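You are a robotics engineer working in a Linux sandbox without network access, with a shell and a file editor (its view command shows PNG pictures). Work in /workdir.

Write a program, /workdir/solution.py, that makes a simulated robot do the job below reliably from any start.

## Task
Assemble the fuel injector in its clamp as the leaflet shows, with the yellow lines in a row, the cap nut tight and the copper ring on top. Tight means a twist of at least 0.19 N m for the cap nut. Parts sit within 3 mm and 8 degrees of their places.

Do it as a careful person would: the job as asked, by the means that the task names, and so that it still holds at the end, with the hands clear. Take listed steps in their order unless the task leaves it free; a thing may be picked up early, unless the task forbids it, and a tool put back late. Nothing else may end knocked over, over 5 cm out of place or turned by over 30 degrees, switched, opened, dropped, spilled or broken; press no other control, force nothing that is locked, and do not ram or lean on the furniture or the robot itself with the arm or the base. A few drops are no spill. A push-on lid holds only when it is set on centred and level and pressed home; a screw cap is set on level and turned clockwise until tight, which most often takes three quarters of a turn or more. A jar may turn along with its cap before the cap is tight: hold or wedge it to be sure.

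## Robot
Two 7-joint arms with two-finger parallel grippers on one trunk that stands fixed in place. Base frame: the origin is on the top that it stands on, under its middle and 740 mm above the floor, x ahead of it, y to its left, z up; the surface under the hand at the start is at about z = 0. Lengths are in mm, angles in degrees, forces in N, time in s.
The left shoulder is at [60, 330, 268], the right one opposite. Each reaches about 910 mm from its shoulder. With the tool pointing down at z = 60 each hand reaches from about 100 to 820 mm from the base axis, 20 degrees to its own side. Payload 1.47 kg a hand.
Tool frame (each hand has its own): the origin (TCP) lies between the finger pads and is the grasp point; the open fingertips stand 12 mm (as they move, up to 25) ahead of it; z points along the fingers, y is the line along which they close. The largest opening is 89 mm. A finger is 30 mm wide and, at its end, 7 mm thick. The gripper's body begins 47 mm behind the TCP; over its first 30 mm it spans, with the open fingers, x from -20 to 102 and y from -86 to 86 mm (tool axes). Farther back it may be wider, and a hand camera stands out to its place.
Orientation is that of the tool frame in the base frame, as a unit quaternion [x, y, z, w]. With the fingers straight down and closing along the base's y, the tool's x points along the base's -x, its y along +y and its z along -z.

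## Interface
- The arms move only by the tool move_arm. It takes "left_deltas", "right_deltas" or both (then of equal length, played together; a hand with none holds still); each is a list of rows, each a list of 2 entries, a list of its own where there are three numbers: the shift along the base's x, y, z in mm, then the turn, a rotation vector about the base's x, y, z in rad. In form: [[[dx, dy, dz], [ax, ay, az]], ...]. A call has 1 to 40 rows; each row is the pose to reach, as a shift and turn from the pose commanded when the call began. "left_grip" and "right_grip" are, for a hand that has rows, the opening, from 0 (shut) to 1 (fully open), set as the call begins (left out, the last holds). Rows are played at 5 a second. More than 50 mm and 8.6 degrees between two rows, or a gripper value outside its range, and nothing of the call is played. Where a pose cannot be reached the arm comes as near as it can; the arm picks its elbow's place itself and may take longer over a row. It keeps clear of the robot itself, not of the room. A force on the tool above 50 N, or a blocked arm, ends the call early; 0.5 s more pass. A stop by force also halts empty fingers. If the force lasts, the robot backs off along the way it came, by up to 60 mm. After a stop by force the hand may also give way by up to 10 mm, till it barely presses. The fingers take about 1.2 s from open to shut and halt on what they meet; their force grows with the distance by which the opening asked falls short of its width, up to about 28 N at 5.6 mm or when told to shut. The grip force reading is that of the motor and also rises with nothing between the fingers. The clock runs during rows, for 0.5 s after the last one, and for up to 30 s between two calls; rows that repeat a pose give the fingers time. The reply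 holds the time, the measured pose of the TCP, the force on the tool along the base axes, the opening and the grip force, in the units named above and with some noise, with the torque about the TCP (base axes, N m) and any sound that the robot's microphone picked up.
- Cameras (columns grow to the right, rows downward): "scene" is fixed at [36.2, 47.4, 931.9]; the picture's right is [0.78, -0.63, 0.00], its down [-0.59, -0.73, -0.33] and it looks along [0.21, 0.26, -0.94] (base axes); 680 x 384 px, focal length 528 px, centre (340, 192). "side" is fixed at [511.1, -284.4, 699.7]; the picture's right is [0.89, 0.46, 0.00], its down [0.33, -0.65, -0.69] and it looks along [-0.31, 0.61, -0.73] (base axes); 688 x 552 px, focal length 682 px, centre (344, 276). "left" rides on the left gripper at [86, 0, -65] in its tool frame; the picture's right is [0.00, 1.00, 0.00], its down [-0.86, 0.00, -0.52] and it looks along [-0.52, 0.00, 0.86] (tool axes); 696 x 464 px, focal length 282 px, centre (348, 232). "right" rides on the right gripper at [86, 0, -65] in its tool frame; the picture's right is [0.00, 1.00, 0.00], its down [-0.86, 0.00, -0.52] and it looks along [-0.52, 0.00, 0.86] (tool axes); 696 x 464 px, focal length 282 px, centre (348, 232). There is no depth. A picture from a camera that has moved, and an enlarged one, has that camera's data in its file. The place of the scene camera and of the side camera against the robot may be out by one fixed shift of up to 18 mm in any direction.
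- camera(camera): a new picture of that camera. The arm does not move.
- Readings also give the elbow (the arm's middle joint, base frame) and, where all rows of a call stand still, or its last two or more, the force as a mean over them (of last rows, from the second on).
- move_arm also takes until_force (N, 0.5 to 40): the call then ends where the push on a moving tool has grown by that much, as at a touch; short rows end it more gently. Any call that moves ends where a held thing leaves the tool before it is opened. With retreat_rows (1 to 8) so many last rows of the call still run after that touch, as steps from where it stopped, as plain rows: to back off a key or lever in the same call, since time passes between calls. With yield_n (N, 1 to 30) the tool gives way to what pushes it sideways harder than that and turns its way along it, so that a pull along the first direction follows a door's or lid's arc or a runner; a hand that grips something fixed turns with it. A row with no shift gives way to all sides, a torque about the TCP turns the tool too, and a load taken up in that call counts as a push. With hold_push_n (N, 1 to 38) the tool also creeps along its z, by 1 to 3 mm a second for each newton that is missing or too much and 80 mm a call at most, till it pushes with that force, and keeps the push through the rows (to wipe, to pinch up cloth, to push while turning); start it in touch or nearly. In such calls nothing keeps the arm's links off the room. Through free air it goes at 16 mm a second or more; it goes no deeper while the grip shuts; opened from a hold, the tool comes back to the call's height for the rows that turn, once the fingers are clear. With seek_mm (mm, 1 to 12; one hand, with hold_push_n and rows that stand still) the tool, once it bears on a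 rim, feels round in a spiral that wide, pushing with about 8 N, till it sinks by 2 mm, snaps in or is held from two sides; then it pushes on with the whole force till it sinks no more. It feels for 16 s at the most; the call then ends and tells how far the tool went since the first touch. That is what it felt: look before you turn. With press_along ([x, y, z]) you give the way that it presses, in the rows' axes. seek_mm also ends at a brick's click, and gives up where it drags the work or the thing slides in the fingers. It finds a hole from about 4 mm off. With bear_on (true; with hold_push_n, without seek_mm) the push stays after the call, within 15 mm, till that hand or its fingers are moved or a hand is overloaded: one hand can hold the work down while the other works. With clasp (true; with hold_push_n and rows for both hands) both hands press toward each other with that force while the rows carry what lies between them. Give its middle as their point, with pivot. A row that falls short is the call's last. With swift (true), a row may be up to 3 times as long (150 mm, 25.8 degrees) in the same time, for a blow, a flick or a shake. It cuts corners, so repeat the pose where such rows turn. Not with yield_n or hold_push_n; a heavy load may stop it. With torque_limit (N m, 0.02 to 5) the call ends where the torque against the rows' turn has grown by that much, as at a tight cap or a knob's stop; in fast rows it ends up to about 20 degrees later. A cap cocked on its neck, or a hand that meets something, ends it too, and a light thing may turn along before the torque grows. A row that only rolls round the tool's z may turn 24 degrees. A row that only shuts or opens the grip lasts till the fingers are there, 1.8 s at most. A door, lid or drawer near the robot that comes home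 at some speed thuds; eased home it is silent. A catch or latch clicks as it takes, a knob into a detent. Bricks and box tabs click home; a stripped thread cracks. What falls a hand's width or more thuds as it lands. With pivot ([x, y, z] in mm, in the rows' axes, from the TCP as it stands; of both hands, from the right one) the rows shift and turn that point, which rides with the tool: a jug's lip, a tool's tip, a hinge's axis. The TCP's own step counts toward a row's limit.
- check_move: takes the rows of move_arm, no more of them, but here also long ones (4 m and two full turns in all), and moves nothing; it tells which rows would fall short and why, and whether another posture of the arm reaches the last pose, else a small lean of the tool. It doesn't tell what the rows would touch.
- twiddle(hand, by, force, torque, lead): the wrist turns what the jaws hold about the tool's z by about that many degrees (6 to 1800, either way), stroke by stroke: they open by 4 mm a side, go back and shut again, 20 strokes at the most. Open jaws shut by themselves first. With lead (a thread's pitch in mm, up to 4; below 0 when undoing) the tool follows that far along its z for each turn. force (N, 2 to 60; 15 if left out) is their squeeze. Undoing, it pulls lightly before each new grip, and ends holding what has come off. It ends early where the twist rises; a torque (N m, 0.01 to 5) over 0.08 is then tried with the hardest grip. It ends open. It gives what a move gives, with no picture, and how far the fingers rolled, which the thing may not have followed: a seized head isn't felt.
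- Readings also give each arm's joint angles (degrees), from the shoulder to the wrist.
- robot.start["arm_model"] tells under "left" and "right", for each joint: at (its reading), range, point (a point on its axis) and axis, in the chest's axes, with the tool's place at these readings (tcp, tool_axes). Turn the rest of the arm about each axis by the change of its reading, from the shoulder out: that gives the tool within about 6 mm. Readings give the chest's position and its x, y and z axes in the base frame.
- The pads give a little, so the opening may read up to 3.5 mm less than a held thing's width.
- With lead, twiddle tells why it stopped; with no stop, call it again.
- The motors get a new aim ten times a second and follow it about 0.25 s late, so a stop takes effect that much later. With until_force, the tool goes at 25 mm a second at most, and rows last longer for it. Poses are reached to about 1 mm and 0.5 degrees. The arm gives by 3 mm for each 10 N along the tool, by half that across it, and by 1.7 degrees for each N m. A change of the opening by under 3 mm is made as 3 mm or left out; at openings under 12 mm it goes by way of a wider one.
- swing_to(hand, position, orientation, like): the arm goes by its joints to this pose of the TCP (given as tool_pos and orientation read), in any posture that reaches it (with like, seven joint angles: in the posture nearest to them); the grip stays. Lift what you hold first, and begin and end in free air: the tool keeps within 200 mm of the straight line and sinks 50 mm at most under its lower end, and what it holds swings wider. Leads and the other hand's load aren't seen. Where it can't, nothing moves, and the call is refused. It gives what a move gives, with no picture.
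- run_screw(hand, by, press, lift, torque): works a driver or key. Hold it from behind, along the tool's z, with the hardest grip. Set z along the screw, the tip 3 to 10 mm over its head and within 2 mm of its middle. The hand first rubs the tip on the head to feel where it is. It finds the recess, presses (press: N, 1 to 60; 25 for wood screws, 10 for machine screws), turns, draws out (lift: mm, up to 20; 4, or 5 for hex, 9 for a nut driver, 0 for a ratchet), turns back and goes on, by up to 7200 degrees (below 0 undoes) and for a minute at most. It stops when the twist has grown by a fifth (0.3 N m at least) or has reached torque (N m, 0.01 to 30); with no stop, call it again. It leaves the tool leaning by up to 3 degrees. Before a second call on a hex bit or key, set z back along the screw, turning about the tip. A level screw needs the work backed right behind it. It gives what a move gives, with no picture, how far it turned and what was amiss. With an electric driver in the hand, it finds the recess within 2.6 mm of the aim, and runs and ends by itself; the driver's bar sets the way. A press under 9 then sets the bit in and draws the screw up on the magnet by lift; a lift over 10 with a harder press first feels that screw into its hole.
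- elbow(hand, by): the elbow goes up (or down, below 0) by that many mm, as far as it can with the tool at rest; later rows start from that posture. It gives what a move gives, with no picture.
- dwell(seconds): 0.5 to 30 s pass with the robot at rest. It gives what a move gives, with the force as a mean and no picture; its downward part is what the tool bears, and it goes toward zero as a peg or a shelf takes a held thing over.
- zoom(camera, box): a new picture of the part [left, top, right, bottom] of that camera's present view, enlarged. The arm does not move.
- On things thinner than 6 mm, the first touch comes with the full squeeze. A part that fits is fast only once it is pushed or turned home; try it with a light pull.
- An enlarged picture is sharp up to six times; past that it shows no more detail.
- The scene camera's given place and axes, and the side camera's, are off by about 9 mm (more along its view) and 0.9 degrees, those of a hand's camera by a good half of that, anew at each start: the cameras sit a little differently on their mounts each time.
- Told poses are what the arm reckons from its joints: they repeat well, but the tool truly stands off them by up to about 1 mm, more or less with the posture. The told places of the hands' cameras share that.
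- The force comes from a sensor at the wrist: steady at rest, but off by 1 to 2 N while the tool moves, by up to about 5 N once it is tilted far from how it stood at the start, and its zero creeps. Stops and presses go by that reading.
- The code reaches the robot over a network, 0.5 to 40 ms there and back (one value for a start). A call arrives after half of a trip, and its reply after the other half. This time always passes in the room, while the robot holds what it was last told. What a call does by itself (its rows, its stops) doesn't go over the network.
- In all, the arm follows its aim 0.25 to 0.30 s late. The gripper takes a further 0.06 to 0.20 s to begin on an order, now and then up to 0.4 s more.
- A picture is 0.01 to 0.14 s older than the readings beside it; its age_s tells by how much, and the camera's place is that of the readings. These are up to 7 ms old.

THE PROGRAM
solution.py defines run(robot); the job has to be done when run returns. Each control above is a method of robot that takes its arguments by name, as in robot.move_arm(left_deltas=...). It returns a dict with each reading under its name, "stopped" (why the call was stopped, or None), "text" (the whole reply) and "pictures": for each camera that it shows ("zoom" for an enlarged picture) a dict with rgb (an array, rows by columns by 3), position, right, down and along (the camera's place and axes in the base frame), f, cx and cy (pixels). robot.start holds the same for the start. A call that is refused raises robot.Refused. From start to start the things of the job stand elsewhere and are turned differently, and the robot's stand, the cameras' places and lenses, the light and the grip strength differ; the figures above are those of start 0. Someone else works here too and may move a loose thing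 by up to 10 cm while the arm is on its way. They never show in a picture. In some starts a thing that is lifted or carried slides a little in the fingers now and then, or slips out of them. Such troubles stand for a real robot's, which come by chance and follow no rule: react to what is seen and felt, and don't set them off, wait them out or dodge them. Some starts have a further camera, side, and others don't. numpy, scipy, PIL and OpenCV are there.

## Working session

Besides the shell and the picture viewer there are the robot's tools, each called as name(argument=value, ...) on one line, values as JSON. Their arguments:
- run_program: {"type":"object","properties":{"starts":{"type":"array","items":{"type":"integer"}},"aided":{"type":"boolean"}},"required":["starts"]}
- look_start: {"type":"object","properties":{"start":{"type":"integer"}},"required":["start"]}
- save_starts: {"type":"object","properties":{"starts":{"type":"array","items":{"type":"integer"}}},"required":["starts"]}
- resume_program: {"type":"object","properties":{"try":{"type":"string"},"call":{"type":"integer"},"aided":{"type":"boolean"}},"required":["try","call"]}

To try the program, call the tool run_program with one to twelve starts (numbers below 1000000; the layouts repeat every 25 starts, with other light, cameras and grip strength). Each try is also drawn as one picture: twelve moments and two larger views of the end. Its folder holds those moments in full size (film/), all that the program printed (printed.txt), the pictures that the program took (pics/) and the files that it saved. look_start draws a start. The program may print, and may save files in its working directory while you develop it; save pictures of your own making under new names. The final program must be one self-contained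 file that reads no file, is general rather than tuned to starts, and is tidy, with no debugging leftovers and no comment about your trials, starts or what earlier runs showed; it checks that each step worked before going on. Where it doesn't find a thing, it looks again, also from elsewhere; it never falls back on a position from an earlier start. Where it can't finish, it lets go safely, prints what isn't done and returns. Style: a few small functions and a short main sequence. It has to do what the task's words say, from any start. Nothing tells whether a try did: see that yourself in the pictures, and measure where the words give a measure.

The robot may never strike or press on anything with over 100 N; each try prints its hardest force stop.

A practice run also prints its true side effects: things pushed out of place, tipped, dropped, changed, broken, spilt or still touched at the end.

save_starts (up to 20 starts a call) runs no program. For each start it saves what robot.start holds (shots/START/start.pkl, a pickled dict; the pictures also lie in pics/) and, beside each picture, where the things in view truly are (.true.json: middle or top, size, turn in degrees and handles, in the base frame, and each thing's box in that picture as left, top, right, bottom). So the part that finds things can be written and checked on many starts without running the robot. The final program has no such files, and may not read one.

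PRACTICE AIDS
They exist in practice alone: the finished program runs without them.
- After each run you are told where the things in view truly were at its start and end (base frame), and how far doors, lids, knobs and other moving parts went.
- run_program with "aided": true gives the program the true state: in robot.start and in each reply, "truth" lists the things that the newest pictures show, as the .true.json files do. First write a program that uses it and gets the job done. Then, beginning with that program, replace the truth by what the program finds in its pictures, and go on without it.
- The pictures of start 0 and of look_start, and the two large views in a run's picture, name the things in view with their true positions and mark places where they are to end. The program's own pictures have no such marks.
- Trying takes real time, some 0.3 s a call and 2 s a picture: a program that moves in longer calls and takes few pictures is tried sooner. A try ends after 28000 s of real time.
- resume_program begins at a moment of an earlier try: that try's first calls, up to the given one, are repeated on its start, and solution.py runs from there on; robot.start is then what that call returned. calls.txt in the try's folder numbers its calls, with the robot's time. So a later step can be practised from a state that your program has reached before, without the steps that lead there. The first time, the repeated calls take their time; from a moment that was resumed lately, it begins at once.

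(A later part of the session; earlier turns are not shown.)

```bash
cd /workdir && cat src/a_geom.py src/b_const.py src/d_hand.py
```

```text
from contextlib import suppress
from copy import copy
from dataclasses import dataclass
from functools import cache, cached_property
from itertools import groupby, product

import cv2
import numpy as np
from scipy import ndimage
from scipy.optimize import least_squares
from scipy.spatial.transform import Rotation

EX, EY, EZ = np.eye(3)


def unit(v):
    return v / (np.linalg.norm(v, axis=-1, keepdims=True) + 1e-9)


def turn(axis, degrees):
    return Rotation.from_rotvec(np.multiply(axis, degrees), degrees=True).as_matrix()


def heading(v):
    return np.degrees(np.arctan2(v[1], v[0]))


def wrap(degrees):
    return (degrees + 180) % 360 - 180


def frame(position, axes=np.eye(3)):
    """A pose as a 4 x 4 matrix."""
    pose = np.eye(4)
    pose[:3, :3], pose[:3, 3] = axes, position
    return pose


def carry(pose, points):
    return np.asarray(points) @ pose[:3, :3].T + pose[:3, 3]


def nudged(pose, step):
    """The pose shifted by step[:3] (mm) and turned by step[3:] (degrees), both in the outer axes."""
    return frame(pose[:3, 3] + step[:3], turn(np.asarray(step[3:], float), 1) @ pose[:3, :3])


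def raised(pose, height):
    return nudged(pose, [0, 0, height, 0, 0, 0])


def lattice(*spans):
    """All points of a grid with the given (from, to, step) along each axis."""
    axes = [np.linspace(a, b, int(np.ceil(abs(b - a) / step)) + 1) for a, b, step in spans]
    return np.stack(np.meshgrid(*axes, indexing="ij"), -1).reshape(-1, len(spans))
CAMERA = frame([86, 0, -65], np.array([[0, 1, 0], [-0.8566, 0, -0.516], [-0.516, 0, 0.8566]]).T)
PICTURE, FOCAL = np.array([696, 464]), 282.5
FINGERTIP = 25.0
BODY_TOP = 100.4
DOWELS = (4.35, 11.93), (4.35, -11.93)
SHIFTS, SHIFTS_AND_YAW, SLIDES_AND_YAW = np.eye(6)[:3], np.eye(6)[[0, 1, 2, 5]], np.eye(6)[[0, 1, 5]]
MOUNT_TRUST = np.repeat([0.25, 2.0], 3)
UP, DOWN, OUT = (0, 1), (0, -1), (1, 0)
WRIST = 247.0  # from the TCP back to the wrist's bend
MAST_ROOM = 150.0  # kept between the elbow and the robot's mast
EASY_JOINTS = np.array([170, 100, 35, 179, 171, 170, 171])
class Trouble(Exception):
    """A step that did not go as planned."""


def tool_axes(side, lean=0.0, roll=0.0):
    """Fingers down with the camera toward the heading side; lean tips them toward the camera, roll across it."""
    return turn(EZ, side) @ turn(EX, roll) @ turn(EY, -lean) * [1, -1, -1]


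def between(a, b):
    """The shift and turn that take pose a to pose b."""
    return np.r_[b[:3, 3] - a[:3, 3], Rotation.from_matrix(b[:3, :3] @ a[:3, :3].T).as_rotvec(degrees=True)]


def steps(poses, shift, angle):
    """The poses after the first, with more put in so that no step is longer than shift or angle."""
    out = []
    for a, b in zip(poses, poses[1:]):
        way = between(a, b)
        n = int(max(np.linalg.norm(way[:3]) / shift, np.linalg.norm(way[3:]) / angle)) + 1
        out += [nudged(a, way * i / n) for i in range(1, n + 1)]
    return out


class Arm:
    """The joints of an arm, in degrees, and where they put its tool."""

    def __init__(self, model, chest):
        self.at, self.axes, self.hinges = np.array(model["at"]), unit(np.array(model["axis"])), np.add(model["point"], chest)
        self.tool = frame(np.add(model["tcp"], chest), Rotation.from_matrix(np.transpose(model["tool_axes"])).as_matrix())
        low, high = np.transpose(model["range"])
        self.limits = np.maximum(low + 2, -EASY_JOINTS), np.minimum(high - 2, EASY_JOINTS)

    def posed(self, joints):
        """The tool's pose and the places of the joints."""
        moved, hinges = np.eye(4), []
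        for hinge, axes in zip(self.hinges, turn(self.axes, (joints - self.at)[:, None])):
            hinges.append(carry(moved, hinge))
            moved = moved @ frame(hinge - axes @ hinge, axes)
        return moved @ self.tool, np.array(hinges)

    def solve(self, pose, start, weights):
        """Joints that give the pose, stay near the start by these weights and keep the elbow off the mast; or None."""
        def misses(joints):
            tool, hinges = self.posed(joints)
            crowding = max(0, MAST_ROOM - np.hypot(*hinges[3, :2]))
            return np.r_[between(tool, pose) * [1, 1, 1, 4, 4, 4], 0.2 * crowding, weights * (joints - start)]

        limits = np.minimum(self.limits[0], start - 1), np.maximum(self.limits[1], start + 1)
        best = least_squares(misses, start, bounds=limits, ftol=1e-3, max_nfev=60)
        return best.x if np.abs(best.fun[:6]).max() < 1.5 else None

    def posture(self, pose):
        """Joints that give the pose with the elbow up and, if that will do, the wrist not turned over; or None."""
        swivel = np.clip(heading(carry(pose, -WRIST * EZ) - self.hinges[0]) * self.axes[0, 2], -165, 165)
        for wrists in product((-60, 0, 60), (50, 110), (-120, 0, 120)), product((-150, 150), (-50,), (-120, 0, 120)):
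            starts = [np.array([swivel, -30, 0, 150, *wrist]) for wrist in wrists]
            starts.sort(key=lambda start: np.linalg.norm(between(self.posed(start)[0], pose)[3:]))
            for start in starts[:3]:
                joints = self.solve(pose, start, 0.05 * np.eye(7)[2])
                if joints is not None:
                    return joints


class Hand:
    """One arm: its readings, moves and camera."""

    def __init__(self, robot, name):
        self.robot, self.name, self.reply = robot, name, robot.start
        self.arm = Arm(robot.start["arm_model"][name], robot.start["chest position"])
        self.shoulder, self.mount, self.table = self.arm.hinges[0], np.zeros(6), np.zeros(3)
        self.aim, self.load = self.pose, np.zeros((0, 3))

    def read(self, what):
        return self.reply[f"{self.name}_{what}"]

    @property
    def pose(self):
        return frame(self.read("tool_pos"), Rotation.from_quat(self.read("orientation")).as_matrix())

    @property
    def width(self):
        return self.read("gripper_width")

    def points(self):
        """Points that fill the hand and what it holds (tool axes)."""
        return np.r_[hand_points(round(self.width)), self.load]

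    def around(self, bearing, radius, height, spin=0.0, lean=0.0):
        """A tool pose given about the arm's base; spin turns the camera away from straight outward."""
        position = self.shoulder * [1, 1, 0] + turn(EZ, bearing) @ [radius, 0, height]
        return frame(position, tool_axes(bearing + spin, lean))

    def polar(self, pose):
        """The arguments of around that give this pose, and its roll."""
        out = pose[:3, 3] - self.shoulder
        side, roll, pitch = Rotation.from_matrix(pose[:3, :3] * [1, -1, -1]).as_euler("ZXY", degrees=True)
        return np.array([heading(out), np.hypot(*out[:2]), pose[2, 3], wrap(side - heading(out)), -pitch, roll])

    def cramped(self, pose, points):
        """By how many mm the hand's points are too near the arm's own base."""
        return max(0, 78 - np.hypot(*(carry(pose, points) - self.shoulder)[:, :2].T).min())

    def folded(self, pose):
        """Whether the wrist is nearer to the shoulder than the elbow likes."""
        x, y, z = carry(np.linalg.inv(pose), self.shoulder)
        return np.hypot(np.hypot(x, y) - 76, z + WRIST) < 142

    def eased(self, pose, points):
        """The pose, leaned outward about the fingertips by as little as gives the arm room."""
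        tips = frame(carry(pose, FINGERTIP * EZ))
        across = unit(np.cross(EZ, tips[:3, 3] - self.shoulder))
        leaned = [tips @ frame(0, turn(across, lean)) @ np.linalg.inv(tips) @ pose for lean in range(0, 16, 3)]
        return min(leaned, key=lambda pose: self.cramped(pose, points) + 10 * self.folded(raised(pose, -15)))

    def rows(self, poses):
        ways = [between(self.aim, pose) for pose in poses]
        return {f"{self.name}_deltas": [[w[:3].tolist(), np.radians(w[3:]).tolist()] for w in ways]}

    def arrived(self, reply, pose):
        """Takes in the reply to a move; true if the pose was reached."""
        self.reply = reply
        miss = between(self.pose, pose)
        reached = not reply["stopped"] and np.linalg.norm(miss[:3]) < 3 and np.linalg.norm(miss[3:]) < 2
        self.aim = pose if reached else self.pose
        if "left the tool" in (reply["stopped"] or "") and len(self.load):
            self.load = self.load[:0]
            raise Trouble("it slipped out of the fingers")
        if not reached and not reply["stopped"] and np.abs(self.read("contact_force")).max() < 3: say("   SHORT", self.robot.n, miss, self.polar(pose).round(), np.round(self.read("joint angles")), reply["text"][-110:].replace("\n", "|"))  #DEV
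        return reached

    def play(self, poses, **options):
        return self.arrived(self.robot.move_arm(**self.rows(poses), **options), poses[-1])

    def swing(self, pose, joints):
        orientation = Rotation.from_matrix(pose[:3, :3]).as_quat().tolist()
        reply = self.robot.swing_to(hand=self.name, position=pose[:3, 3].tolist(), orientation=orientation, like=list(joints))
        if np.abs(joints - reply[self.name + "_joint angles"]).max() > 8: say("   POSTURE", self.robot.n, joints.round(), reply[self.name + "_joint angles"])  #DEV
        return self.arrived(reply, pose)

    def move(self, *poses, pace=40, **options):
        """Goes straight through the poses; true if it got to the last."""
        way = steps([self.aim, *poses], pace, 8)
        return all(self.play(way[i:i + 20], **options) for i in range(0, len(way), 20))

    def follow(self, line):
        """Goes through the postures: by the joints where there is room, and by rows near the arm's own base."""
        poses = [self.arm.posed(joints)[0] for joints in line]
        tight = [self.cramped(pose, self.points()) > 0 or len(line) < 4 for pose in poses]
        for (by_rows, _), run in groupby(range(1, len(line)), lambda i: (tight[i - 1] or tight[i], i // 20)):
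            run = list(run)
            if not (self.move(*(poses[i] for i in run)) if by_rows else self.swing(poses[run[-1]], line[run[-1]])):
                return False
        return True

    def home_in(self, pose):
        """Takes out what the arm is off a pose that it has just gone to."""
        for _ in range(3):
            miss = between(self.pose, pose)
            if np.linalg.norm(miss[:2]) < 0.35:
                break
            self.play([nudged(self.aim, 0.7 * miss)])

    def can_reach(self, pose):
        return self.arm.posture(pose) is not None and "no clear" not in self.robot.check_move(**self.rows([pose]))["text"]

    def grip(self, width):
        if abs(width - self.width) > 2:
            self.play([self.aim], **{f"{self.name}_grip": min(1.0, width / 89)})

    def look(self, point=None, width=0.0):
        """A picture: the whole view, or about width mm around the point."""
        if point is None:
            return View(self.robot.camera(camera=self.name)["pictures"][self.name], self.mount, self.table)
        seen = carry(np.linalg.inv(self.pose @ CAMERA @ nudged(np.eye(4), self.mount)), point)
        half = PICTURE / 2 * np.clip(width * FOCAL / seen[2] / PICTURE[1], 1 / 6, 1)
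        middle = np.clip(PICTURE / 2 + FOCAL * seen[:2] / seen[2], half, PICTURE - half)
        box = np.rint(np.r_[middle - half, middle + half]).astype(int).tolist()
        return View(self.robot.zoom(camera=self.name, box=box)["pictures"]["zoom"], self.mount, self.table)
```

```bash
cd /workdir && cat src/c_see.py src/e_map.py src/f_parts.py
```

```text
class Shape:
    """A turned part: its profile of (radius, height) corners, from the foot round the outside to the
    top. Circles (x, y, z, radius, facing) and the corners of a flat outline add further edges."""

    def __init__(self, profile, circles=(), corners=()):
        self.profile = np.array(profile, float)
        self.radius, self.height = self.profile.max(0)
        sides = np.diff(self.profile, axis=0)
        normals = unit(sides[:, ::-1] * [1, -1])
        rims = []
        for (r, z), before, after in zip(self.profile[1:-1], normals, normals[1:]):
            if before[0] * after[1] - before[1] * after[0] > 0.3:
                rims.append(self.circle(0, 0, z, r, before, after))
        rims += [self.circle(*circle, circle[-1]) for circle in circles]
        for a, b in zip(corners, np.roll(corners, 1, 0)):
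            rims.append(np.broadcast_arrays(np.linspace(a, b, 20)[1:-1], unit(b - a), EZ, EZ))
        self.rim = np.concatenate(rims, axis=1)
        self.limb = np.array([(*(start + side * t), side[0] / side[1])
                              for start, side in zip(self.profile, sides) if side[1] > max(2, 2 * abs(side[0]))
                              for t in np.linspace(0.15, 0.85, int(np.clip(side[1] / 1.5, 3, 14)))]).reshape(-1, 3)
        box = lattice(*[(-self.radius, self.radius, 1.3)] * 2, (0, self.height, 1.3))
        self.solid, self.middle = box[self.depth(box) >= 0], self.height / 2 * EZ
        self.flip = frame(2 * self.middle, turn(EX, 180))
        self.lying = frame(self.radius * EZ, turn(EY, 90)) @ frame(-self.middle)
        self.reversible = np.allclose(self.profile[:, 0], self.profile[::-1, 0])
        self.core = np.array([turn(EZ, 137 * i) @ [0.6 * self.depth(z * EZ), 0, z]
                              for i, z in enumerate(np.linspace(0.2, 0.8, 16) * self.height)])

    @staticmethod
    def circle(x, y, z, r, *faces):
        a = np.linspace(0, 2 * np.pi, int(12 + 1.5 * r), endpoint=False)
        out = np.stack([np.cos(a), np.sin(a), 0 * a], 1)
        return np.array([[x, y, z] + r * out, np.cross(EZ, out), *(nr * out + nz * EZ for nr, nz in faces)])

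    def above(self, z):
        """The shape without its edges below that height."""
        shape = copy(self)
        shape.rim, shape.limb = self.rim[:, self.rim[0, :, 2] > z], self.limb[self.limb[:, 1] > z]
        return shape

    def edges(self, eye):
        """Points on the edges seen from each eye (part axes), their directions and whether they show."""
        points, along, face_a, face_b = self.rim
        sight = eye[:, None] - points
        shows = np.maximum((sight * face_a).sum(-1), (sight * face_b).sum(-1)) > 0
        points, along = (np.broadcast_to(a, sight.shape) for a in (points, along))
        r, z, slope = self.limb.T[..., None]
        level = eye[:, None] * [1, 1, 0]
        sine = r / np.maximum(np.linalg.norm(level, axis=-1, keepdims=True), 1e-6)
        for side in (1, -1):
            out = unit(level) * sine + side * np.cross(EZ, unit(level)) * np.sqrt(np.clip(1 - sine ** 2, 0, 1))
            points = np.concatenate([points, r * out + z * EZ], 1)
            along = np.concatenate([along, EZ + slope * out], 1)
            shows = np.concatenate([shows, sine[..., 0] < 0.7], 1)
        return points, along, shows

    def depth(self, points):
        """How far the points lie within the part's side."""
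        return np.interp(points[..., 2] * 0.999, *self.profile.T[::-1], 0, 0) - np.linalg.norm(points[..., :2], axis=-1)

    def hides(self, points, eye):
        """Which of the points the part itself hides from the eye."""
        return (self.depth(points[:, None] + unit(eye - points)[:, None] * np.arange(1, 50, 1.5)[:, None]) > 0.3).any(1)


class View:
    """A picture of a hand camera. All views of that camera share mount, its error on the hand, and
    table, the colour in which it sees the table."""

    def __init__(self, picture, mount, table):
        self.rgb = picture["rgb"].astype(np.float32)
        self.told = frame(picture["position"], np.array([picture[k] for k in ("right", "down", "along")]).T)
        self.lens = np.array([[picture["f"], 0, picture["cx"]], [0, picture["f"], picture["cy"]], [0, 0, 1]])
        self.mount, self.table, self.blurs = mount, table, {}
        self.tone = cv2.GaussianBlur(np.sqrt(self.rgb + 4), (0, 0), 0.8)
        gx, gy = (cv2.Sobel(self.tone, -1, *d) / 8 for d in ((1, 0), (0, 1)))
        doubled = np.dstack([(gx * gx - gy * gy).sum(-1), 2 * (gx * gy).sum(-1)])
        strength = np.linalg.norm(doubled, axis=-1, keepdims=True)
        self.grain = doubled / (strength + 4 * np.median(strength) + 0.02)
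        red, green, blue = np.moveaxis(2 * np.log(self.tone), -1, 0)
        self.colour = np.dstack([red - green, blue - green, green])

    @property
    def pose(self):
        return self.told @ nudged(np.eye(4), self.mount)

    def matrix(self, pose=np.eye(4)):
        return self.lens @ (np.linalg.inv(self.pose) @ pose)[:3]

    def project(self, points, pose=np.eye(4)):
        m = self.matrix(pose)
        q = points @ m[:, :3].T + m[:, 3]
        return q[..., :2] / np.maximum(q[..., 2:], 1) - 0.5

    def scale(self, point):
        """Pixels per mm at that point."""
        return self.lens[0, 0] / max(1.0, (point - self.pose[:3, 3]) @ self.pose[:3, 2])

    def tinted(self, tint):
        """The pixels whose colour differs from the table's by about that tint."""
        return np.float32(np.linalg.norm(self.colour[..., :2] - self.table[:2] - tint, axis=-1) < 0.15)

    @cached_property
    def bare(self):
        return self.tinted(0) * (self.colour[..., 2] > self.table[2] - 0.8)

    def blurred(self, sigma):
        """The directions of the edges, spread over about sigma pixels; even texture cancels out."""
        sigma = round(2 * float(np.clip(sigma, 0.5, 12))) / 2
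        if sigma not in self.blurs:
            near, wide = (cv2.GaussianBlur(self.grain, (0, 0), s) for s in (sigma, 2 * sigma + 3))
            self.blurs[sigma] = (near - 0.8 * wide) * np.hypot(1, sigma / 1.8)
        return self.blurs[sigma]

    def outline(self, shape, pose, shifts=np.zeros((1, 3))):
        """The shape's edges at the pose, moved by each of the shifts: points, pixels, normals, weights."""
        shifts = shifts @ pose[:3, :3]
        eye = carry(np.linalg.inv(pose), self.pose[:3, 3])
        points, along, shows = shape.edges(eye - shifts)
        points = points + shifts[:, None]
        pixels = self.project(points, pose)
        step = self.project(points + along, pose) - pixels
        return points, pixels, unit(step)[..., ::-1] * [1, -1], shows


def sample(image, pixels):
    """The image's values at the pixels (rows x columns x 2), zero outside it."""
    return cv2.remap(image, np.ascontiguousarray(pixels, np.float32), None, cv2.INTER_LINEAR)


def agreement(grain, normals):
    """Near 1 where the grain is that of a clear edge with this normal, near -1 across it."""
    nx, ny = np.moveaxis(normals, -1, 0)
    return grain[..., 0] * (nx * nx - ny * ny) + grain[..., 1] * 2 * nx * ny


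def likeness(shape, pose, shifts, views, blur):
    """For each shift of the pose: how well the edges in the best views follow the shape, less how much
    bare table shows through it."""
    scores, gaps = [], []
    for view in views:
        _, pixels, normals, shows = view.outline(shape, pose, shifts)
        distance = max(100, view.pose[2, 3] - pose[2, 3] - shifts[0, 2])
        grain = sample(view.blurred(blur * view.lens[0, 0] / distance), pixels)
        scores.append((agreement(grain, normals) * shows).sum(1) / np.maximum(shows.sum(1), 1))
        gaps.append(sample(view.bare, view.project(carry(pose, shape.core) + shifts[:, None])).mean(1))
    return np.sort(scores, axis=0)[-3:].mean(0) - 0.3 * (shape.radius > 5) * np.sort(gaps, axis=0)[-3:].mean(0)


def search(shape, poses, shifts, views, blur, count=1):
    """The best few (score, pose) among the poses moved by each of the shifts, well apart from each other."""
    scores = np.array([np.concatenate([likeness(shape, pose, shifts[i:i + 2000], views, blur)
                                       for i in range(0, len(shifts), 2000)] + [[]]) for pose in poses])
    found = []
    while len(found) < count and (scores > -1).any():
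        i, j = np.unravel_index(scores.argmax(), scores.shape)
        found.append((scores[i, j], frame(shifts[j]) @ poses[i]))
        scores[:, np.linalg.norm(shifts - shifts[j], axis=1) < 15] = -1
    return found


def settle(shape, pose, views, span, yaws=(0,)):
    """The best pose within span mm of the given one, on its level, turned by one of the yaws."""
    shifts = lattice((-span, span, span / 8), (-span, span, span / 8), (0, 0, 1))
    return search(shape, [nudged(pose, [0, 0, 0, 0, 0, yaw]) for yaw in yaws], shifts, views, span / 14)[0][1]


def match_edges(view, shape, pose, reach):
    """Pairs the shape's edge points with the picture's edges within reach (mm) of them."""
    points, pixels, normals, shows = (a[0] for a in view.outline(shape, pose))
    shows = shows & ~shape.hides(points, carry(np.linalg.inv(pose), view.pose[:3, 3]))
    shows &= (pixels > 2).all(1) & (pixels < np.array(view.rgb.shape[1::-1]) - 3).all(1)
    scale = view.scale(pose[:3, 3])
    span = max(2.5, reach * scale)
    offsets = np.arange(-np.ceil(span) - 2, np.ceil(span) + 2.1, 0.5)
    line = sample(view.tone, pixels[:, None] + offsets[:, None] * normals[:, None])
    slope = np.linalg.norm(ndimage.gaussian_filter1d(line, 1.5, axis=1, order=1), axis=-1) * 2
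    peak = (slope[:, 1:-1] >= slope[:, :-2]) & (slope[:, 1:-1] >= slope[:, 2:])
    best = (peak * np.sqrt(slope[:, 1:-1]) * np.exp(-(offsets[1:-1] / span) ** 2)).argmax(1) + 1
    a, b, c = (slope[np.arange(len(best)), best + i] for i in (-1, 0, 1))
    offset = offsets[best] + 0.25 * (a - c) / np.minimum(a - 2 * b + c, -1e-6)
    pixels = pixels + offset[:, None] * normals
    weight = np.clip(3 * agreement(sample(view.blurred(1.5), pixels[None])[0], normals) - 0.2, 0, 1)
    return points[shows], pixels[shows], normals[shows] / scale, (weight * (np.abs(offset) < span + 1))[shows]


def softened(errors, scale):
    """Errors far beyond the scale count for little."""
    return np.sign(errors) * scale * np.sqrt(np.log1p((errors / scale) ** 2))


def fit(shape, pose, views, free, reaches=(2, 1, 0.6, 0.4), with_mount=False):
    """Moves the pose along the free steps till the shape's edges lie on those in the views; with_mount
    also moves the camera's mount. Gives the pose and the share of the edges that was found."""
    free, mount = np.array(free, float), views[0].mount
    for reach in reaches:
        pairs = [match_edges(view, shape, pose, reach) for view in views]
        weights = np.concatenate([p[3] for p in pairs])
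        if weights.sum() < 6:
            return pose, 0.0

        def misses(x):
            if with_mount:
                mount[:] = x[len(free):]
            moved = nudged(pose, x[:len(free)] @ free)
            return np.concatenate([((view.project(points, moved) - pixels) * normals).sum(1)
                                   for view, (points, pixels, normals, _) in zip(views, pairs)])

        start = np.r_[np.zeros(len(free)), mount if with_mount else []]
        trust = np.r_[np.full(len(free), 0.01), MOUNT_TRUST][:len(start)]
        x = least_squares(lambda x: np.r_[softened(misses(x) * weights, reach / 4), trust * x], start, max_nfev=12).x
        errors, pose = misses(x), nudged(pose, x[:len(free)] @ free)
    return pose, float(np.mean(weights * (np.abs(errors) < 0.7 * reaches[-1])))


def calibrate(shape, pose, views):
    """Finds the camera's mount and the pose of a shape whose height is known; gives what fit gives."""
    mount, position = views[0].mount, pose[:3, 3]
    middles = [view.project(settle(shape, pose, [view], 14, range(0, 360, 12))[:3, 3]) for view in views]

    def misses(x):
        mount[:] = x[2:]
        errors = [(view.project(position + [*x[:2], 0]) - middle) / view.scale(position)
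                  for view, middle in zip(views, middles)]
        return np.r_[softened(np.ravel(errors), 3) * 3, MOUNT_TRUST * mount]

    x = least_squares(misses, np.zeros(8)).x
    pose = settle(shape, frame(position + [*x[:2], 0]), views, 3, range(0, 360, 6))
    return fit(shape, pose, views, SLIDES_AND_YAW, with_mount=True)
@cache
def hand_points(width):
    """Points that fill the gripper, its camera and the wrist (tool axes), at that opening."""
    half = width / 2
    blocks = [(-15, 15, half, half + 7, -14, FINGERTIP, 6), (-9, 9, half + 7, half + 15, -35, 17, 8),
              (-15, 15, half + 7, half + 52, -70, -35, 12), (-22, 30, 0, 52, -130, -47, 14),
              (-57, -35, 0, 25, -120, -78, 14), (30, 108, 0, 14, -100, -55, 14), (-40, 40, 0, 28, -290, -110, 30),
              (-25, 25, 45, 45, -290, -140, 30)]
    points = np.concatenate([lattice((x0, x1, step), (y0, y1, step), (z0, z1, step))
                             for x0, x1, y0, y1, z0, z1, step in blocks])
    return np.concatenate([points, points * [1, -1, 1]])


class Relief:
    """The heights of what stands on the table."""
    CELL, CORNER, CELLS = 2.0, np.array([-300.0, -450.0]), (600, 720)
    PLACES = np.moveaxis(np.indices(CELLS), 0, -1) * CELL + CORNER

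    def __init__(self, heights=0):
        self.heights, self.grown = np.full(self.CELLS, heights, np.float32), {}

    def index(self, points):
        cells = np.rint((points[:, :2] - self.CORNER) / self.CELL).astype(int)
        return tuple(np.clip(cells, 0, np.subtract(self.CELLS, 1)).T)

    @classmethod
    def laid_flat(cls, view, image, z):
        """The view's image as it falls on the cells at height z."""
        cell = np.array([[0, cls.CELL, cls.CORNER[0]], [cls.CELL, 0, cls.CORNER[1]], [0, 0, z], [0, 0, 1]])
        ahead = (np.dstack([cls.PLACES, np.full(cls.CELLS, z)]) - view.pose[:3, 3]) @ view.pose[:3, 2] > 0
        return ahead * cv2.warpPerspective(image, view.matrix() @ cell, cls.CELLS[::-1],
                                           flags=cv2.INTER_NEAREST | cv2.WARP_INVERSE_MAP)

    @classmethod
    def carved(cls, views):
        """Free space is wherever some view sees the bare table through it."""
        masks = [cv2.morphologyEx(view.bare, cv2.MORPH_OPEN, np.ones((5, 5))) for view in views]
        solid, heights = np.ones(cls.CELLS, bool), np.zeros(cls.CELLS, np.float32)
        for z in range(4, 100, 8):
            for view, mask in zip(views, masks):
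                solid &= cls.laid_flat(view, mask, z) == 0
            heights[solid] = z + 4
        heights += solid * np.minimum(1.4 * cls.CELL * ndimage.distance_transform_edt(solid), 170)
        bare = ndimage.minimum_filter(heights == 0, 15).astype(np.uint8)
        off_table = ndimage.distance_transform_edt(cv2.fillConvexPoly(bare, cv2.convexHull(cv2.findNonZero(bare)), 1) == 0)
        heights[(off_table * cls.CELL > 50) & (cls.PLACES[..., 1] > 650)] = 1000
        return cls(heights)

    def stand(self, pose, blocks):
        """Adds blocks with rounded corners, given in the pose's axes."""
        places = (self.PLACES - pose[:2, 3]) @ pose[:2, :2]
        for x, y, half_x, half_y, radius, top in blocks:
            covered = (np.maximum(np.abs(places - [x, y]) - [half_x, half_y], 0) ** 2).sum(-1) <= radius ** 2
            np.maximum(self.heights, top * covered, out=self.heights)

    def add(self, points):
        np.maximum.at(self.heights, self.index(points), points[:, 2])

    def widened(self, margin):
        if margin not in self.grown:
            size = 2 * round(margin / self.CELL) + 1
            self.grown[margin] = cv2.dilate(self.heights, cv2.getStructuringElement(cv2.MORPH_ELLIPSE, (size, size)))
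        return self.grown[margin]

    def rise(self, points, margin):
        """How far the points must go up to clear all that is within the margin."""
        return float((self.widened(margin)[self.index(points)] - points[:, 2]).max())


def table_colour(views):
    """The colour that most of the views' greener pixels have."""
    colours = np.concatenate([view.colour[:300:4, ::4].reshape(-1, 3) for view in views])
    colours = colours[colours[:, 2] > np.log(44)]
    greenness = -colours[:, :2].sum(1)
    return np.median(colours[greenness > np.percentile(greenness, 60)], 0)
def rectangle(half_x, half_y, near_z, far_z):
    return np.array([(-half_x, -half_y, near_z), (-half_x, half_y, near_z), (half_x, half_y, far_z),
                     (half_x, -half_y, far_z)], float)


def tube(outer, inner, height):
    return Shape([(0, 0), (outer, 0), (outer, height), (0, height)], [(0, 0, 0, inner, DOWN), (0, 0, height, inner, UP)])


def drilled(z, bore):
    return [(0, 0, z, bore, UP), (-12.7, 0, z, 1.05, UP), *((x, y, z, 2.75, UP) for x, y in DOWELS)]


BODY = Shape([(0, -8), (17.4, -8), (17.4, 0), (0, 0)], drilled(0, 8.45)).above(-1)
HOLDER = Shape([(0, 0)], [(0, 28, 27.5, 4.4, UP), (-50, 28, 21.5, 4.4, UP), (50, 28, 16, 4.5, UP)],
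               rectangle(77.8, 51.9, 16, 16))
NUT_GROOVES = Shape([(0, 0)], [(0, 0, z, 21.7, OUT) for z in (34, 38, 48)])
LEAFLET = Shape([(0, 0)], corners=rectangle(96, 210, 0, 265) + 96 * EX)

# Blocks that stand on the table: x, y, half length, half width, corner radius, top.
CLAMP_BLOCKS = [(0, 0, 0, 0, 19, 100), (0, 0, 49, 58, 0, 10), (1, 0, 25, 36, 0, 37), (-28, 0, 28, 13, 0, 73),
                *((x, 0, 8, 43, 0, 32) for x in (-20, 20)), *((x, y, 0, 0, 7, 18) for x in (-39, 39) for y in (-48, 48))]
HOLDER_BLOCKS = [(0, 0, 78, 52, 0, 16), (0, 28, 0, 0, 4, 28), (-50, 28, 0, 0, 4, 23)]
ARM_BLOCKS = [(0, 0, 0, 0, 70, 14), (0, 0, 0, 0, 48, 200)]
LEAFLET_BLOCKS = [(x + 6, 0, 6, 210, 2, 1.37 * (x + 12)) for x in range(0, 192, 12)]

# Colours, as logarithms of red and of blue over green, less those of the table.
STEEL, BRASS, BLUE, COPPER = (0.2, 0.17), (0.33, -0.34), (-0.1, 0.46), (0.66, -0.25)


@dataclass(eq=False)
class Part:
    name: str
    shape: Shape
    colour: tuple
    seat: tuple  # where its foot belongs, from the middle of the body's top
    width: float  # where it is gripped
    free: float  # length above its foot that the fingers leave free
    sure: float = 0.42  # share of its edges that a close look has to show
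    drop: float = 0.0  # height over its seat at which it is let go
    keyed: bool = False  # its yellow line has to meet the body's
    slot: tuple = None  # where it stands in the parts holder
    perch: float = 0.0  # height of the peg that it may sit on

    def attitudes(self, step):
        """The ways in which it may rest over the origin: groups of poses, step degrees apart."""
        yaws = [frame(0, turn(EZ, yaw)) for yaw in range(0, 360, step)]
        shape, groups = self.shape, [[raised(pose, z) for pose in yaws[:None if self is DISC else 1]] for z in {0, self.perch}]
        if shape.height > shape.radius:
            groups += [list(group @ shape.lying) for group in np.array_split(yaws, 3)]
        if self is NOZZLE:
            groups.append([yaw @ frame([-7, 0, 16.7], turn(EY, 105.4)) @ frame(-18.4 * EZ) for yaw in yaws])
        if self in (THRUST, NUT):
            groups.append([shape.flip])
        return groups


SLEEVE = Part("spacer sleeve", tube(7.8, 5, 13), BRASS, (0, 0, -56.4), 15.3, 4.5, drop=52.8)
SPRING = Part("spring", tube(7.8, 4.9, 31), BLUE, (0, 0, -43.4), 15.8, 16, 0.27, drop=28.5)
THRUST = Part("thrust piece", Shape([(0, 0), (4.2, 0), (4.2, 8), (7.8, 8), (7.6, 19), (0, 19)]),
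              STEEL, (0, 0, -20.4), 15.8, 11.5, drop=9.8)
PINS = [Part("dowel pin", Shape([(0, 0), (1.4, 0), (2.5, 2.5), (2.5, 27.5), (1.4, 30), (0, 30)]),
             STEEL, (x, y, -10), 4.8, 14.5, 0.35, slot=(slot, -28, 4.2)) for (x, y), slot in zip(DOWELS, (50, 0))]
DISC = Part("stop disc", Shape([(0, 0), (17.4, 0), (17.4, 12), (0, 12)], drilled(12, 2.55)),
            STEEL, (0, 0, 0), 34.9, 2, keyed=True)
NEEDLE = Part("nozzle needle", Shape([(0, 0), (1.4, 0), (2.25, 3), (2.25, 11.6), (4, 11.6), (4, 34), (2.9, 36),
                                      (2.9, 47), (0.45, 52.6), (0, 52.6)]),
              STEEL, (0, 0, 0.4), 8, 23, 0.35, slot=(-50, -28, 4.6))
NOZZLE = Part("nozzle", Shape([(0, 0), (17.35, 0), (17.35, 18.4), (8.9, 18.4), (8.9, 49), (3.3, 56), (1.2, 60), (0, 60)]),
              STEEL, (0, 0, 12), 17.7, 22, 0.37, keyed=True)
NUT = Part("cap nut", Shape([(0, 0), (21.8, 0), (21.8, 48), (20.7, 60), (0, 60)],
                            [(0, 0, 0, 18.6, DOWN), (0, 0, 60, 9.4, UP)]),
           STEEL, (0, 0, -18.4), 43.4, 15, 0.22, drop=6.4)
RING = Part("copper ring", tube(16.4, 9.65, 4), COPPER, (0, 0, 41.6), 32.8, -2.5, drop=3.5, perch=16)
PARTS = [SLEEVE, SPRING, THRUST, *PINS, DISC, NEEDLE, NOZZLE, NUT, RING]
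```

```bash
cd /workdir && cat src/g_site.py src/h_grasp.py
```

```text
SURVEY = (95, 230), (62, 260), (30, 300), (-5, 300), (-40, 300), (-75, 280), (-45, 450)


def turned_to_line(pose, views):
    """The nozzle's pose, turned so that its x axis points at the yellow line on its collar."""
    angles = np.arange(360)
    points = np.array([turn(EZ, angle) @ [r, 0, 18.4] for angle in angles for r in (11, 13, 15)])
    yellow = shown = 0
    for view in views:
        shows = ~NOZZLE.shape.hides(points, carry(np.linalg.inv(pose), view.pose[:3, 3]))
        blue = sample(view.colour[..., 1], view.project(points, pose)[None])[0] - view.table[1]
        yellow += (shows * np.clip(-3 * blue, 0, 1)).reshape(360, 3).sum(1)
        shown += shows.reshape(360, 3).sum(1)
    yellow = ndimage.gaussian_filter1d(yellow / np.maximum(shown, 1), 8, mode="wrap")
    if yellow.max() < 0.3:
        raise Trouble("its yellow line was not seen")
    return pose @ frame(0, turn(EZ, yellow.argmax()))


def turned_to_hexagon(pose, views):
    """The lying cap nut's pose, with its z axis toward the end that has the grooves and the hexagon."""
    shifts = np.outer(np.arange(-2, 2.1, 0.4), pose[:3, 2])
    return search(NUT_GROOVES, [pose, pose @ NUT.shape.flip], shifts, views, 0.3)[0][1]


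class Bench:
    """The working hand and what it has seen of the table."""

    def __init__(self, hand):
        self.hand, self.body, self.mounted, self.relief = hand, None, [], Relief(200)

    def seat(self, part):
        return self.body @ frame(part.seat)

    def survey(self, aside=0, astray=None):
        """Looks over the whole table and finds what stands on it; a part that is astray may be anywhere."""
        self.views = []
        for bearing, radius in SURVEY:
            with suppress(Trouble):
                self.travel(self.hand.around(bearing - aside, radius, 330, 0, 20))
                self.hand.grip(89)
                self.views.append(self.hand.look())
        if len(self.views) < 4:
            raise Trouble("the table could not be looked over")
        self.hand.table[:] = table_colour(self.views)
        self.relief = self.hull = Relief.carved(self.views)
        if self.body is None:
            self.find_body()
        keep("survey", self.views)  #DEV
        self.find_fixtures()
        self.take_stock(astray)

    def cells(self, least, most, z):
        """Places at height z in the work area that lie between least and most mm inside something."""
        depth = ndimage.distance_transform_edt(self.hull.heights > 0) * Relief.CELL
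        x, y = np.moveaxis(Relief.PLACES, -1, 0)
        chosen = (depth >= least) & (depth <= most) & (x > -50) & (x < 680) & (y > -280) & (y < 820)
        places = Relief.PLACES[::2, ::2][chosen[::2, ::2]]
        return np.c_[places, np.full(len(places), z)]

    def find_body(self):
        """Finds the injector body and, on its top face, the error of the camera's mount."""
        for _, pose in search(BODY, [np.eye(4)], self.cells(25, 70, BODY_TOP), self.views, 2, 3):
            top = pose[:3, 3]
            views = self.inspect(top, 90, 90, 3)
            bearing, radius = self.hand.polar(pose)[:2]
            for aside in (1, -1):
                self.travel(self.hand.around(bearing + aside * 4000 / radius, max(radius, 190), 250, 40 * aside))
                views.append(self.hand.look(top, 90))
            pose, share = calibrate(BODY, pose, views)
            keep("body", views); say("body", pose[:3, 3], heading(pose[:3, 0]), share, self.hand.mount)  #DEV
            if share > 0.55:
                self.body = pose
                return
            self.hand.mount[:] = 0
        raise Trouble("the injector body was not found")

    def find_outline(self, shape, yaws, cells, blur, ways=(0,)):
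        poses = [fit(shape, settle(shape, pose, self.views, 3 * blur, np.add.outer(ways, range(-3, 4)).flat),
                     self.views, SLIDES_AND_YAW, (4, 2))[0]
                 for _, pose in search(shape, [frame(0, turn(EZ, yaw)) for yaw in yaws], cells, self.views, blur, 4)]
        return max(poses, key=lambda pose: likeness(shape, pose, np.zeros((1, 3)), self.views, 0.5))

    def find_fixtures(self):
        cells = self.cells(1, 6, 0)
        leaflet = self.find_outline(LEAFLET, range(-30, 31, 4), cells[cells[:, 0] > self.body[0, 3]], 5)
        self.holder = self.find_outline(HOLDER, range(0, 180, 5), self.cells(44, 62, 0), 3, (0, 180))
        self.fixtures = Relief()
        for pose, blocks in ((self.body, CLAMP_BLOCKS), (self.holder, HOLDER_BLOCKS), (leaflet, LEAFLET_BLOCKS),
                             (frame(self.hand.shoulder), ARM_BLOCKS)):
            self.fixtures.stand(pose, blocks)

    def chart(self, without=None):
        """The relief of the fixtures, of the parts and of whatever else the survey showed."""
        relief = Relief(np.maximum(self.fixtures.heights, self.unknown))
        for part, pose in self.places.items():
            if part is not without:
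                relief.add(carry(pose, part.shape.solid))
        return relief

    def take_stock(self, astray):
        """Notes where each part seems to be; the most distinct ones claim their places first."""
        self.places, self.guesses, self.unknown = {part: self.seat(part) for part in self.mounted}, {}, 0
        for part in (*PINS, NEEDLE, RING, SPRING, SLEEVE, NUT, NOZZLE, DISC, THRUST):
            if part not in self.mounted:
                self.guesses[part] = [self.holder @ frame(part.slot)] if part.slot else []
                if not part.slot or part is astray:
                    self.guesses[part] += self.guess(part)
                if self.guesses[part]:
                    self.places[part] = self.guesses[part][0]
        self.unknown = self.hull.heights * (self.chart().widened(20) == 0)
        self.relief = self.chart()

    def guess(self, part):
        """Poses at which the survey shows something of the part's colour and shape, the best first."""
        shape, patch = part.shape, (int(part.shape.radius) | 1,) * 2
        ground = self.chart().widened(0.7 * shape.radius)
        stride = 1 + (shape.radius > 10)
        near = (ground <= 16) & (np.linalg.norm(Relief.PLACES - self.body[:2, 3], axis=-1) < 450)
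        cells = np.dstack([Relief.PLACES, ground])[::stride, ::stride]
        solid, votes = near[::stride, ::stride], 0
        for view in self.views:
            pixels = view.project(cells + (part.perch + min(shape.height, 2 * shape.radius, 18) - 1) * EZ)
            solid &= sample(cv2.blur(view.bare, patch), pixels) < 0.6
            votes += sample(cv2.blur(view.tinted(part.colour), patch), pixels) > 0.25
        on_table = ndimage.minimum_filter(self.hull.heights * (self.fixtures.heights == 0), 25) == 0
        cells = cells[solid & (votes >= 2) & on_table[::stride, ::stride]]
        ways, blur = part.attitudes(10 if part.slot else 20), max(0.7, shape.radius / 12)
        found = search(shape, sum(ways, []), cells[cells[:, 2] == 0], self.views, blur, 3)
        found += [(score - 0.1, pose) for score, pose in search(shape, ways[0], cells[cells[:, 2] > 0], self.views, blur, 3)]
        self.scores = sorted((round(f[0], 2) for f in found), reverse=True); SC[part] = self.scores  #DEV
        return [pose for _, pose in sorted(found, key=lambda item: -item[0])[:3]]

    def showing(self, part, pose):
        """As much of the part's shape as shows where it rests."""
        return part.shape.above(13) if part.slot and pose[2, 2] > 0.5 else part.shape

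    def measure(self, part, guess, views):
        """The part's pose near the guess, whichever way it rests, and the share of its edges that the views show."""
        shape, middle = self.showing(part, guess), carry(guess, part.shape.middle)
        if shape is part.shape:
            ways, span, level = part.attitudes(10), 8, self.fixtures.heights[self.fixtures.index(middle[None])][0]
        else:
            ways, span, level = [[np.eye(4)]], 5, part.slot[2]
        shifts = lattice(*[(-span, span, span / 8)] * 2, (0, 0, 1)) + [*middle[:2], level]
        fits = []
        for poses in ways:
            rough = search(shape, poses, shifts, views, 0.6)[0][1]
            pose, share = fit(shape, rough, views, SHIFTS_AND_YAW if poses[1:] else SHIFTS, (1.2, 0.7, 0.4, 0.4))
            sunk = rough[2, 3] - pose[2, 3]
            fits.append((share + likeness(shape, pose, np.zeros((1, 3)), views, 0.6)[0], raised(pose, sunk), share))
        self.fits = [round(f[2], 2) for f in fits]  #DEV
        return max(fits, key=lambda item: item[0])[1:]

    def locate(self, part):
        """Looks closely at the places where the part may be, till it is found."""
        loose = {other: pose for other, pose in self.places.items() if other is not part and other not in self.mounted}
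        mistaken = [pose for other, pose in loose.items() if {part, other} == {DISC, NOZZLE}]
        for guess in self.guesses[part] + mistaken:
            views = self.inspect(carry(guess, part.shape.middle), 60 + part.shape.height / 2)
            pose, share = self.measure(part, guess, views)
            keep(part.name, views); say("locate", part.name, carry(pose, part.shape.middle), pose[2, 2], self.fits, true(part.name))  #DEV
            if share > part.sure:
                if part is NOZZLE and pose[2, 2] > 0.5:
                    pose = turned_to_line(pose, views)
                self.places[part] = turned_to_hexagon(pose, views) if part is NUT and abs(pose[2, 2]) < 0.5 else pose
                for other in loose:
                    if np.linalg.norm(loose[other][:2, 3] - pose[:2, 3]) < 8:
                        del self.places[other]
                self.relief = self.chart()
                return
        raise Trouble("it was not found")

    def route(self, goal, above):
        """Postures that lead from over the hand to at least so far above the goal, clear of everything; or None."""
        hand, points = self.hand, self.hand.points()

        def crowding(joints):
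            tool, hinges = hand.arm.posed(joints)
            forearm = np.linspace(hinges[3], hinges[4], 8) - 70 * EZ
            blocked = self.relief.rise(carry(tool, points), 14) > -12 or self.relief.rise(forearm, 60) > 0
            return np.inf if blocked or np.hypot(*hinges[3, :2]) < MAST_ROOM - 25 else hand.cramped(tool, points)

        def landings(pose, joints):
            for rise in (0, 15, 30, 50, 75, 100, 130, 170, 220, 280) if joints is not None else ():
                lifted = hand.arm.solve(raised(pose, rise), joints, 0.01)
                if lifted is not None and crowding(lifted) < np.inf:
                    yield rise, lifted

        pairs = product(landings(hand.aim, np.array(hand.read("joint angles"))),
                        landings(raised(goal, above), hand.arm.posture(goal)))
        for (_, a), (_, b) in sorted(pairs, key=lambda pair: 2 * pair[0][0] + pair[1][0]):
            line, most = np.linspace(a, b, int(np.abs(b - a).max() / 3) + 2), max(crowding(a), crowding(b)) + 2
            if all(crowding(joints) < most for joints in line):
                return line

    def hop(self, goal, above=0.0):
        """Lifts the hand, swings it over the goal and lowers it to so far above; true if it got there."""
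        hand, line = self.hand, self.route(goal, above)
        if line is None:
            say("   NOROUTE", hand.polar(hand.aim).round(), hand.polar(goal).round(), np.round(hand.read("joint angles")))  #DEV
            return False
        rise = hand.arm.posed(line[0])[0][2, 3] - hand.aim[2, 3]
        arrived = (rise < 5 or hand.move(raised(hand.aim, rise), pace=20)) and hand.follow(line)
        if hand.reply["stopped"]:
            raise Trouble("the arm met something on its way")
        return arrived and hand.move(raised(goal, above), pace=20)

    def travel(self, goal, above=0.0):
        """Takes the hand to so far above the goal, if need be by way of the open space over where it is or is going."""
        for end in (None, self.hand.aim, goal):
            if end is not None:
                self.hop(self.hand.around(np.clip(self.hand.polar(end)[0], -90, 50), 270, 280))
            if self.hop(goal, above):
                return
        raise Trouble("the arm did not get there")

    def withdraw(self):
        """Takes the hand straight up till it is clear of everything."""
        rise = self.relief.rise(carry(self.hand.aim, np.r_[hand_points(0), self.hand.points()]), 14)
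        self.hand.move(raised(self.hand.aim, np.clip(rise + 15, 1, 120)), pace=12)

    def lookouts(self, point, height, count):
        """Tool poses, well apart in spin, from which the camera has a clear view of the point."""
        bearing, radius = self.hand.polar(frame(point))[:2]
        points, costs = np.r_[hand_points(0), hand_points(89)], {}
        for spin in range(-135, 136, 15):
            pose = self.hand.eased(self.hand.around(bearing, max(radius, 175), point[2] + height, spin), points)
            rise = max(0, self.relief.rise(carry(pose, points), 14) + 15)
            pose = raised(pose, rise)
            sight = point + np.outer(np.arange(40, 150, 4), unit(carry(pose, CAMERA[:3, 3]) - point))
            x, y, z = carry(np.linalg.inv(pose @ CAMERA), point)
            hidden = self.relief.rise(sight, 8) > 0 or y / z > 0.4
            costs[spin] = (rise + 300 * hidden + 50 * self.hand.cramped(pose, points) + abs(abs(spin) - 45) / 3, pose)
        chosen = []
        for spin in sorted(costs, key=lambda spin: costs[spin][0]):
            if len(chosen) < count and all(abs(spin - other) > 150 / count for other in chosen):
                chosen.append(spin)
        return [costs[spin][1] for spin in sorted(chosen, reverse=bool(self.hand.polar(self.hand.aim)[3] > 0))]

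    def inspect(self, point, width, height=115, count=2):
        views = []
        for pose in self.lookouts(point, height, count):
            self.travel(pose)
            self.hand.grip(89)
            views.append(self.hand.look(point, width))
        return views
TURNS = [frame(0, turn(EZ, yaw)) for yaw in range(0, 360, 15)]


@dataclass
class Grasp:
    cost: float
    width: float
    opening: float
    pick: np.ndarray  # the tool where it takes the part
    held: np.ndarray  # the part in the tool's axes
    goal: np.ndarray  # the part where it is let go

    def tool(self, pose):
        """The tool's pose with the part at this one."""
        return pose @ np.linalg.inv(self.held)


def holds(part, upward):
    """Ways for the pads to lie on a part whose axis points up (1), level (0) or down (-1): each a cost,
    the width between the pads and the tool's pose in the part's axes."""
    free, way_up = (1.5, part.shape.flip) if upward < 0 else (part.free, np.eye(4))
    line = np.outer(np.arange(max(free, 0) + 0.25, part.shape.height, 0.5), EZ)
    line = line[np.abs(part.shape.depth(carry(way_up, line)) - part.width / 2) < 0.6]
    leans = [lean for lean in range(-126, 127, 9) if (abs(lean) < 50 if upward else abs(lean) > 40)]
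    asides = [sign * aside for sign in (1, -1) for aside in (2.2, 3.4, 6, 10, 15, 20, 24)]
    for lean, aside, higher in product(leans, asides, (0, 0.13, 0.27)):
        axes = tool_axes(0, lean)
        lowest = axes @ [-15 if lean > 0 else 15, 0, FINGERTIP]
        hold = frame([aside, 0, free + higher * len(line)] - lowest, axes)
        x, _, z = carry(np.linalg.inv(hold), line).T
        touched = np.hypot(np.maximum(np.abs(x) - 11, 0), np.maximum(np.abs(z - 6) - 15, 0)) < 4
        share = touched.sum() / min(len(line), 56)
        if share > 0.4:
            cost = 60 * max(0, 1 - share) + 0.4 * abs(x[touched].mean()) + 0.3 * abs(lean) + 20 * higher + 9 / abs(aside)
            yield cost, part.width, way_up @ hold
    if part is NUT and not upward:
        for deep, lean in product((18, 12), (0, 5, 10)):
            hold = frame(part.shape.middle + (FINGERTIP - deep) * EY, turn(EX, 90))
            yield 20 - deep, part.shape.height, frame(0, turn(EZ, lean)) @ hold


def awkwardness(hand, relief, pose, opening, with_fingers=False):
    """A cost for how near the hand is to the things around it and to the ends of its reach."""
    points, (spin, _, roll) = hand_points(opening), hand.polar(pose)[3:]
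    placed, in_finger = carry(pose, points), points[:, 2] > -34
    cost = 4 * hand.cramped(pose, points) + 25 * hand.folded(pose) + (spin / 45) ** 2 + 0.4 * abs(roll)
    for margin, weight in ((2, 1000), (4, 30), (8, 10), (14, 4)):
        cost += weight * (relief.rise(placed[~in_finger], margin + 4) > -4
                          or with_fingers and relief.rise(placed[in_finger], margin) > -0.2)
    return cost


def grasps(bench, part, goals):
    """The ways to take the part where it rests and to bring it to one of the (cost, pose) goals, the best first."""
    hand, relief, pose = bench.hand, bench.chart(without=part), bench.places[part]
    upward, waiting = round(pose[2, 2]), []
    ends = [pose, pose @ part.shape.flip][:1 + part.shape.reversible]
    for least, width, hold in sorted(holds(part, upward), key=lambda item: item[0]):
        while waiting and waiting[-1].cost < least:
            yield waiting.pop()

        @cache
        def endings(turned):
            found = []
            for cost, goal in goals:
                place = goal @ TURNS[turned] @ hold
                if abs(place[2, 1]) < 0.55 and place[2, 2] < 0.6:
                    fall = max(0, 1 - carry(place, hand_points(width))[:, 2].min())
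                    cost += 8 * fall + awkwardness(hand, relief, raised(place, fall), width + 8)
                    found.append((cost, raised(goal, fall)))
            return found

        for end, (turned, grip), (gap, doubt) in product(ends, enumerate(TURNS @ hold), ((12, 0), (7, 8))):
            pick, turned = end @ grip, turned * (part.keyed and upward > 0)
            if pick[2, 2] < -0.55 and abs(pick[2, 1]) < 0.55:
                cost = least + doubt + awkwardness(hand, relief, pick, width + gap, True)
                held = np.linalg.inv(TURNS[turned] @ hold)
                waiting += [Grasp(cost + more, width, width + gap, pick, held, goal)
                            for more, goal in (endings(turned) if cost < 300 else []) if cost + more < 300]
        waiting.sort(key=lambda grasp: -grasp.cost)
    yield from reversed(waiting)


def plan(bench, part, goals):
    """The best grasp whose two ends the arm can reach."""
    hand, asked = bench.hand, {}

    def reaches(pose):
        key = tuple(np.rint(hand.polar(pose) / [30, 100, 80, 15, 9, 15]))
        if key not in asked and len(asked) < 80:
            asked[key] = hand.can_reach(pose)
        return asked.get(key)

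    hand.grip(part.width + 12)
    for grasp in grasps(bench, part, goals):
        if reaches(grasp.pick) and reaches(grasp.tool(grasp.goal)):
            return grasp
    raise Trouble("the fingers cannot get at it")


def seat_goals(bench, part):
    upright = bench.places[part][2, 2] > 0.5
    turns = TURNS[:int(upright)] if part.keyed else TURNS[::12] if part in PINS and upright else TURNS
    return [(0, raised(bench.seat(part), part.drop) @ turned) for turned in turns]


def table_goals(bench, part):
    """Poses on a free spot from which the part is easier to take: its line inward, or its top outward."""
    room = ndimage.distance_transform_edt(bench.chart(without=part).heights == 0)
    spots = np.array([bench.hand.around(bearing, radius, 0.5) for bearing, radius in lattice((-70, 70, 4), (290, 400, 15))])
    spot = spots[room[bench.relief.index(spots[:, :3, 3])].argmax()] * [1, -1, -1, 1]
    ways = TURNS[:1] if part.keyed or bench.places[part][2, 2] > 0.5 else part.shape.lying @ TURNS[::6]
    goals = [spot @ turned @ way for turned in TURNS for way in ways]
    return [(60 + 20 * spot[:2, 0] @ (goal[:2, 0] * part.keyed - goal[:2, 2]), goal) for goal in goals]
```

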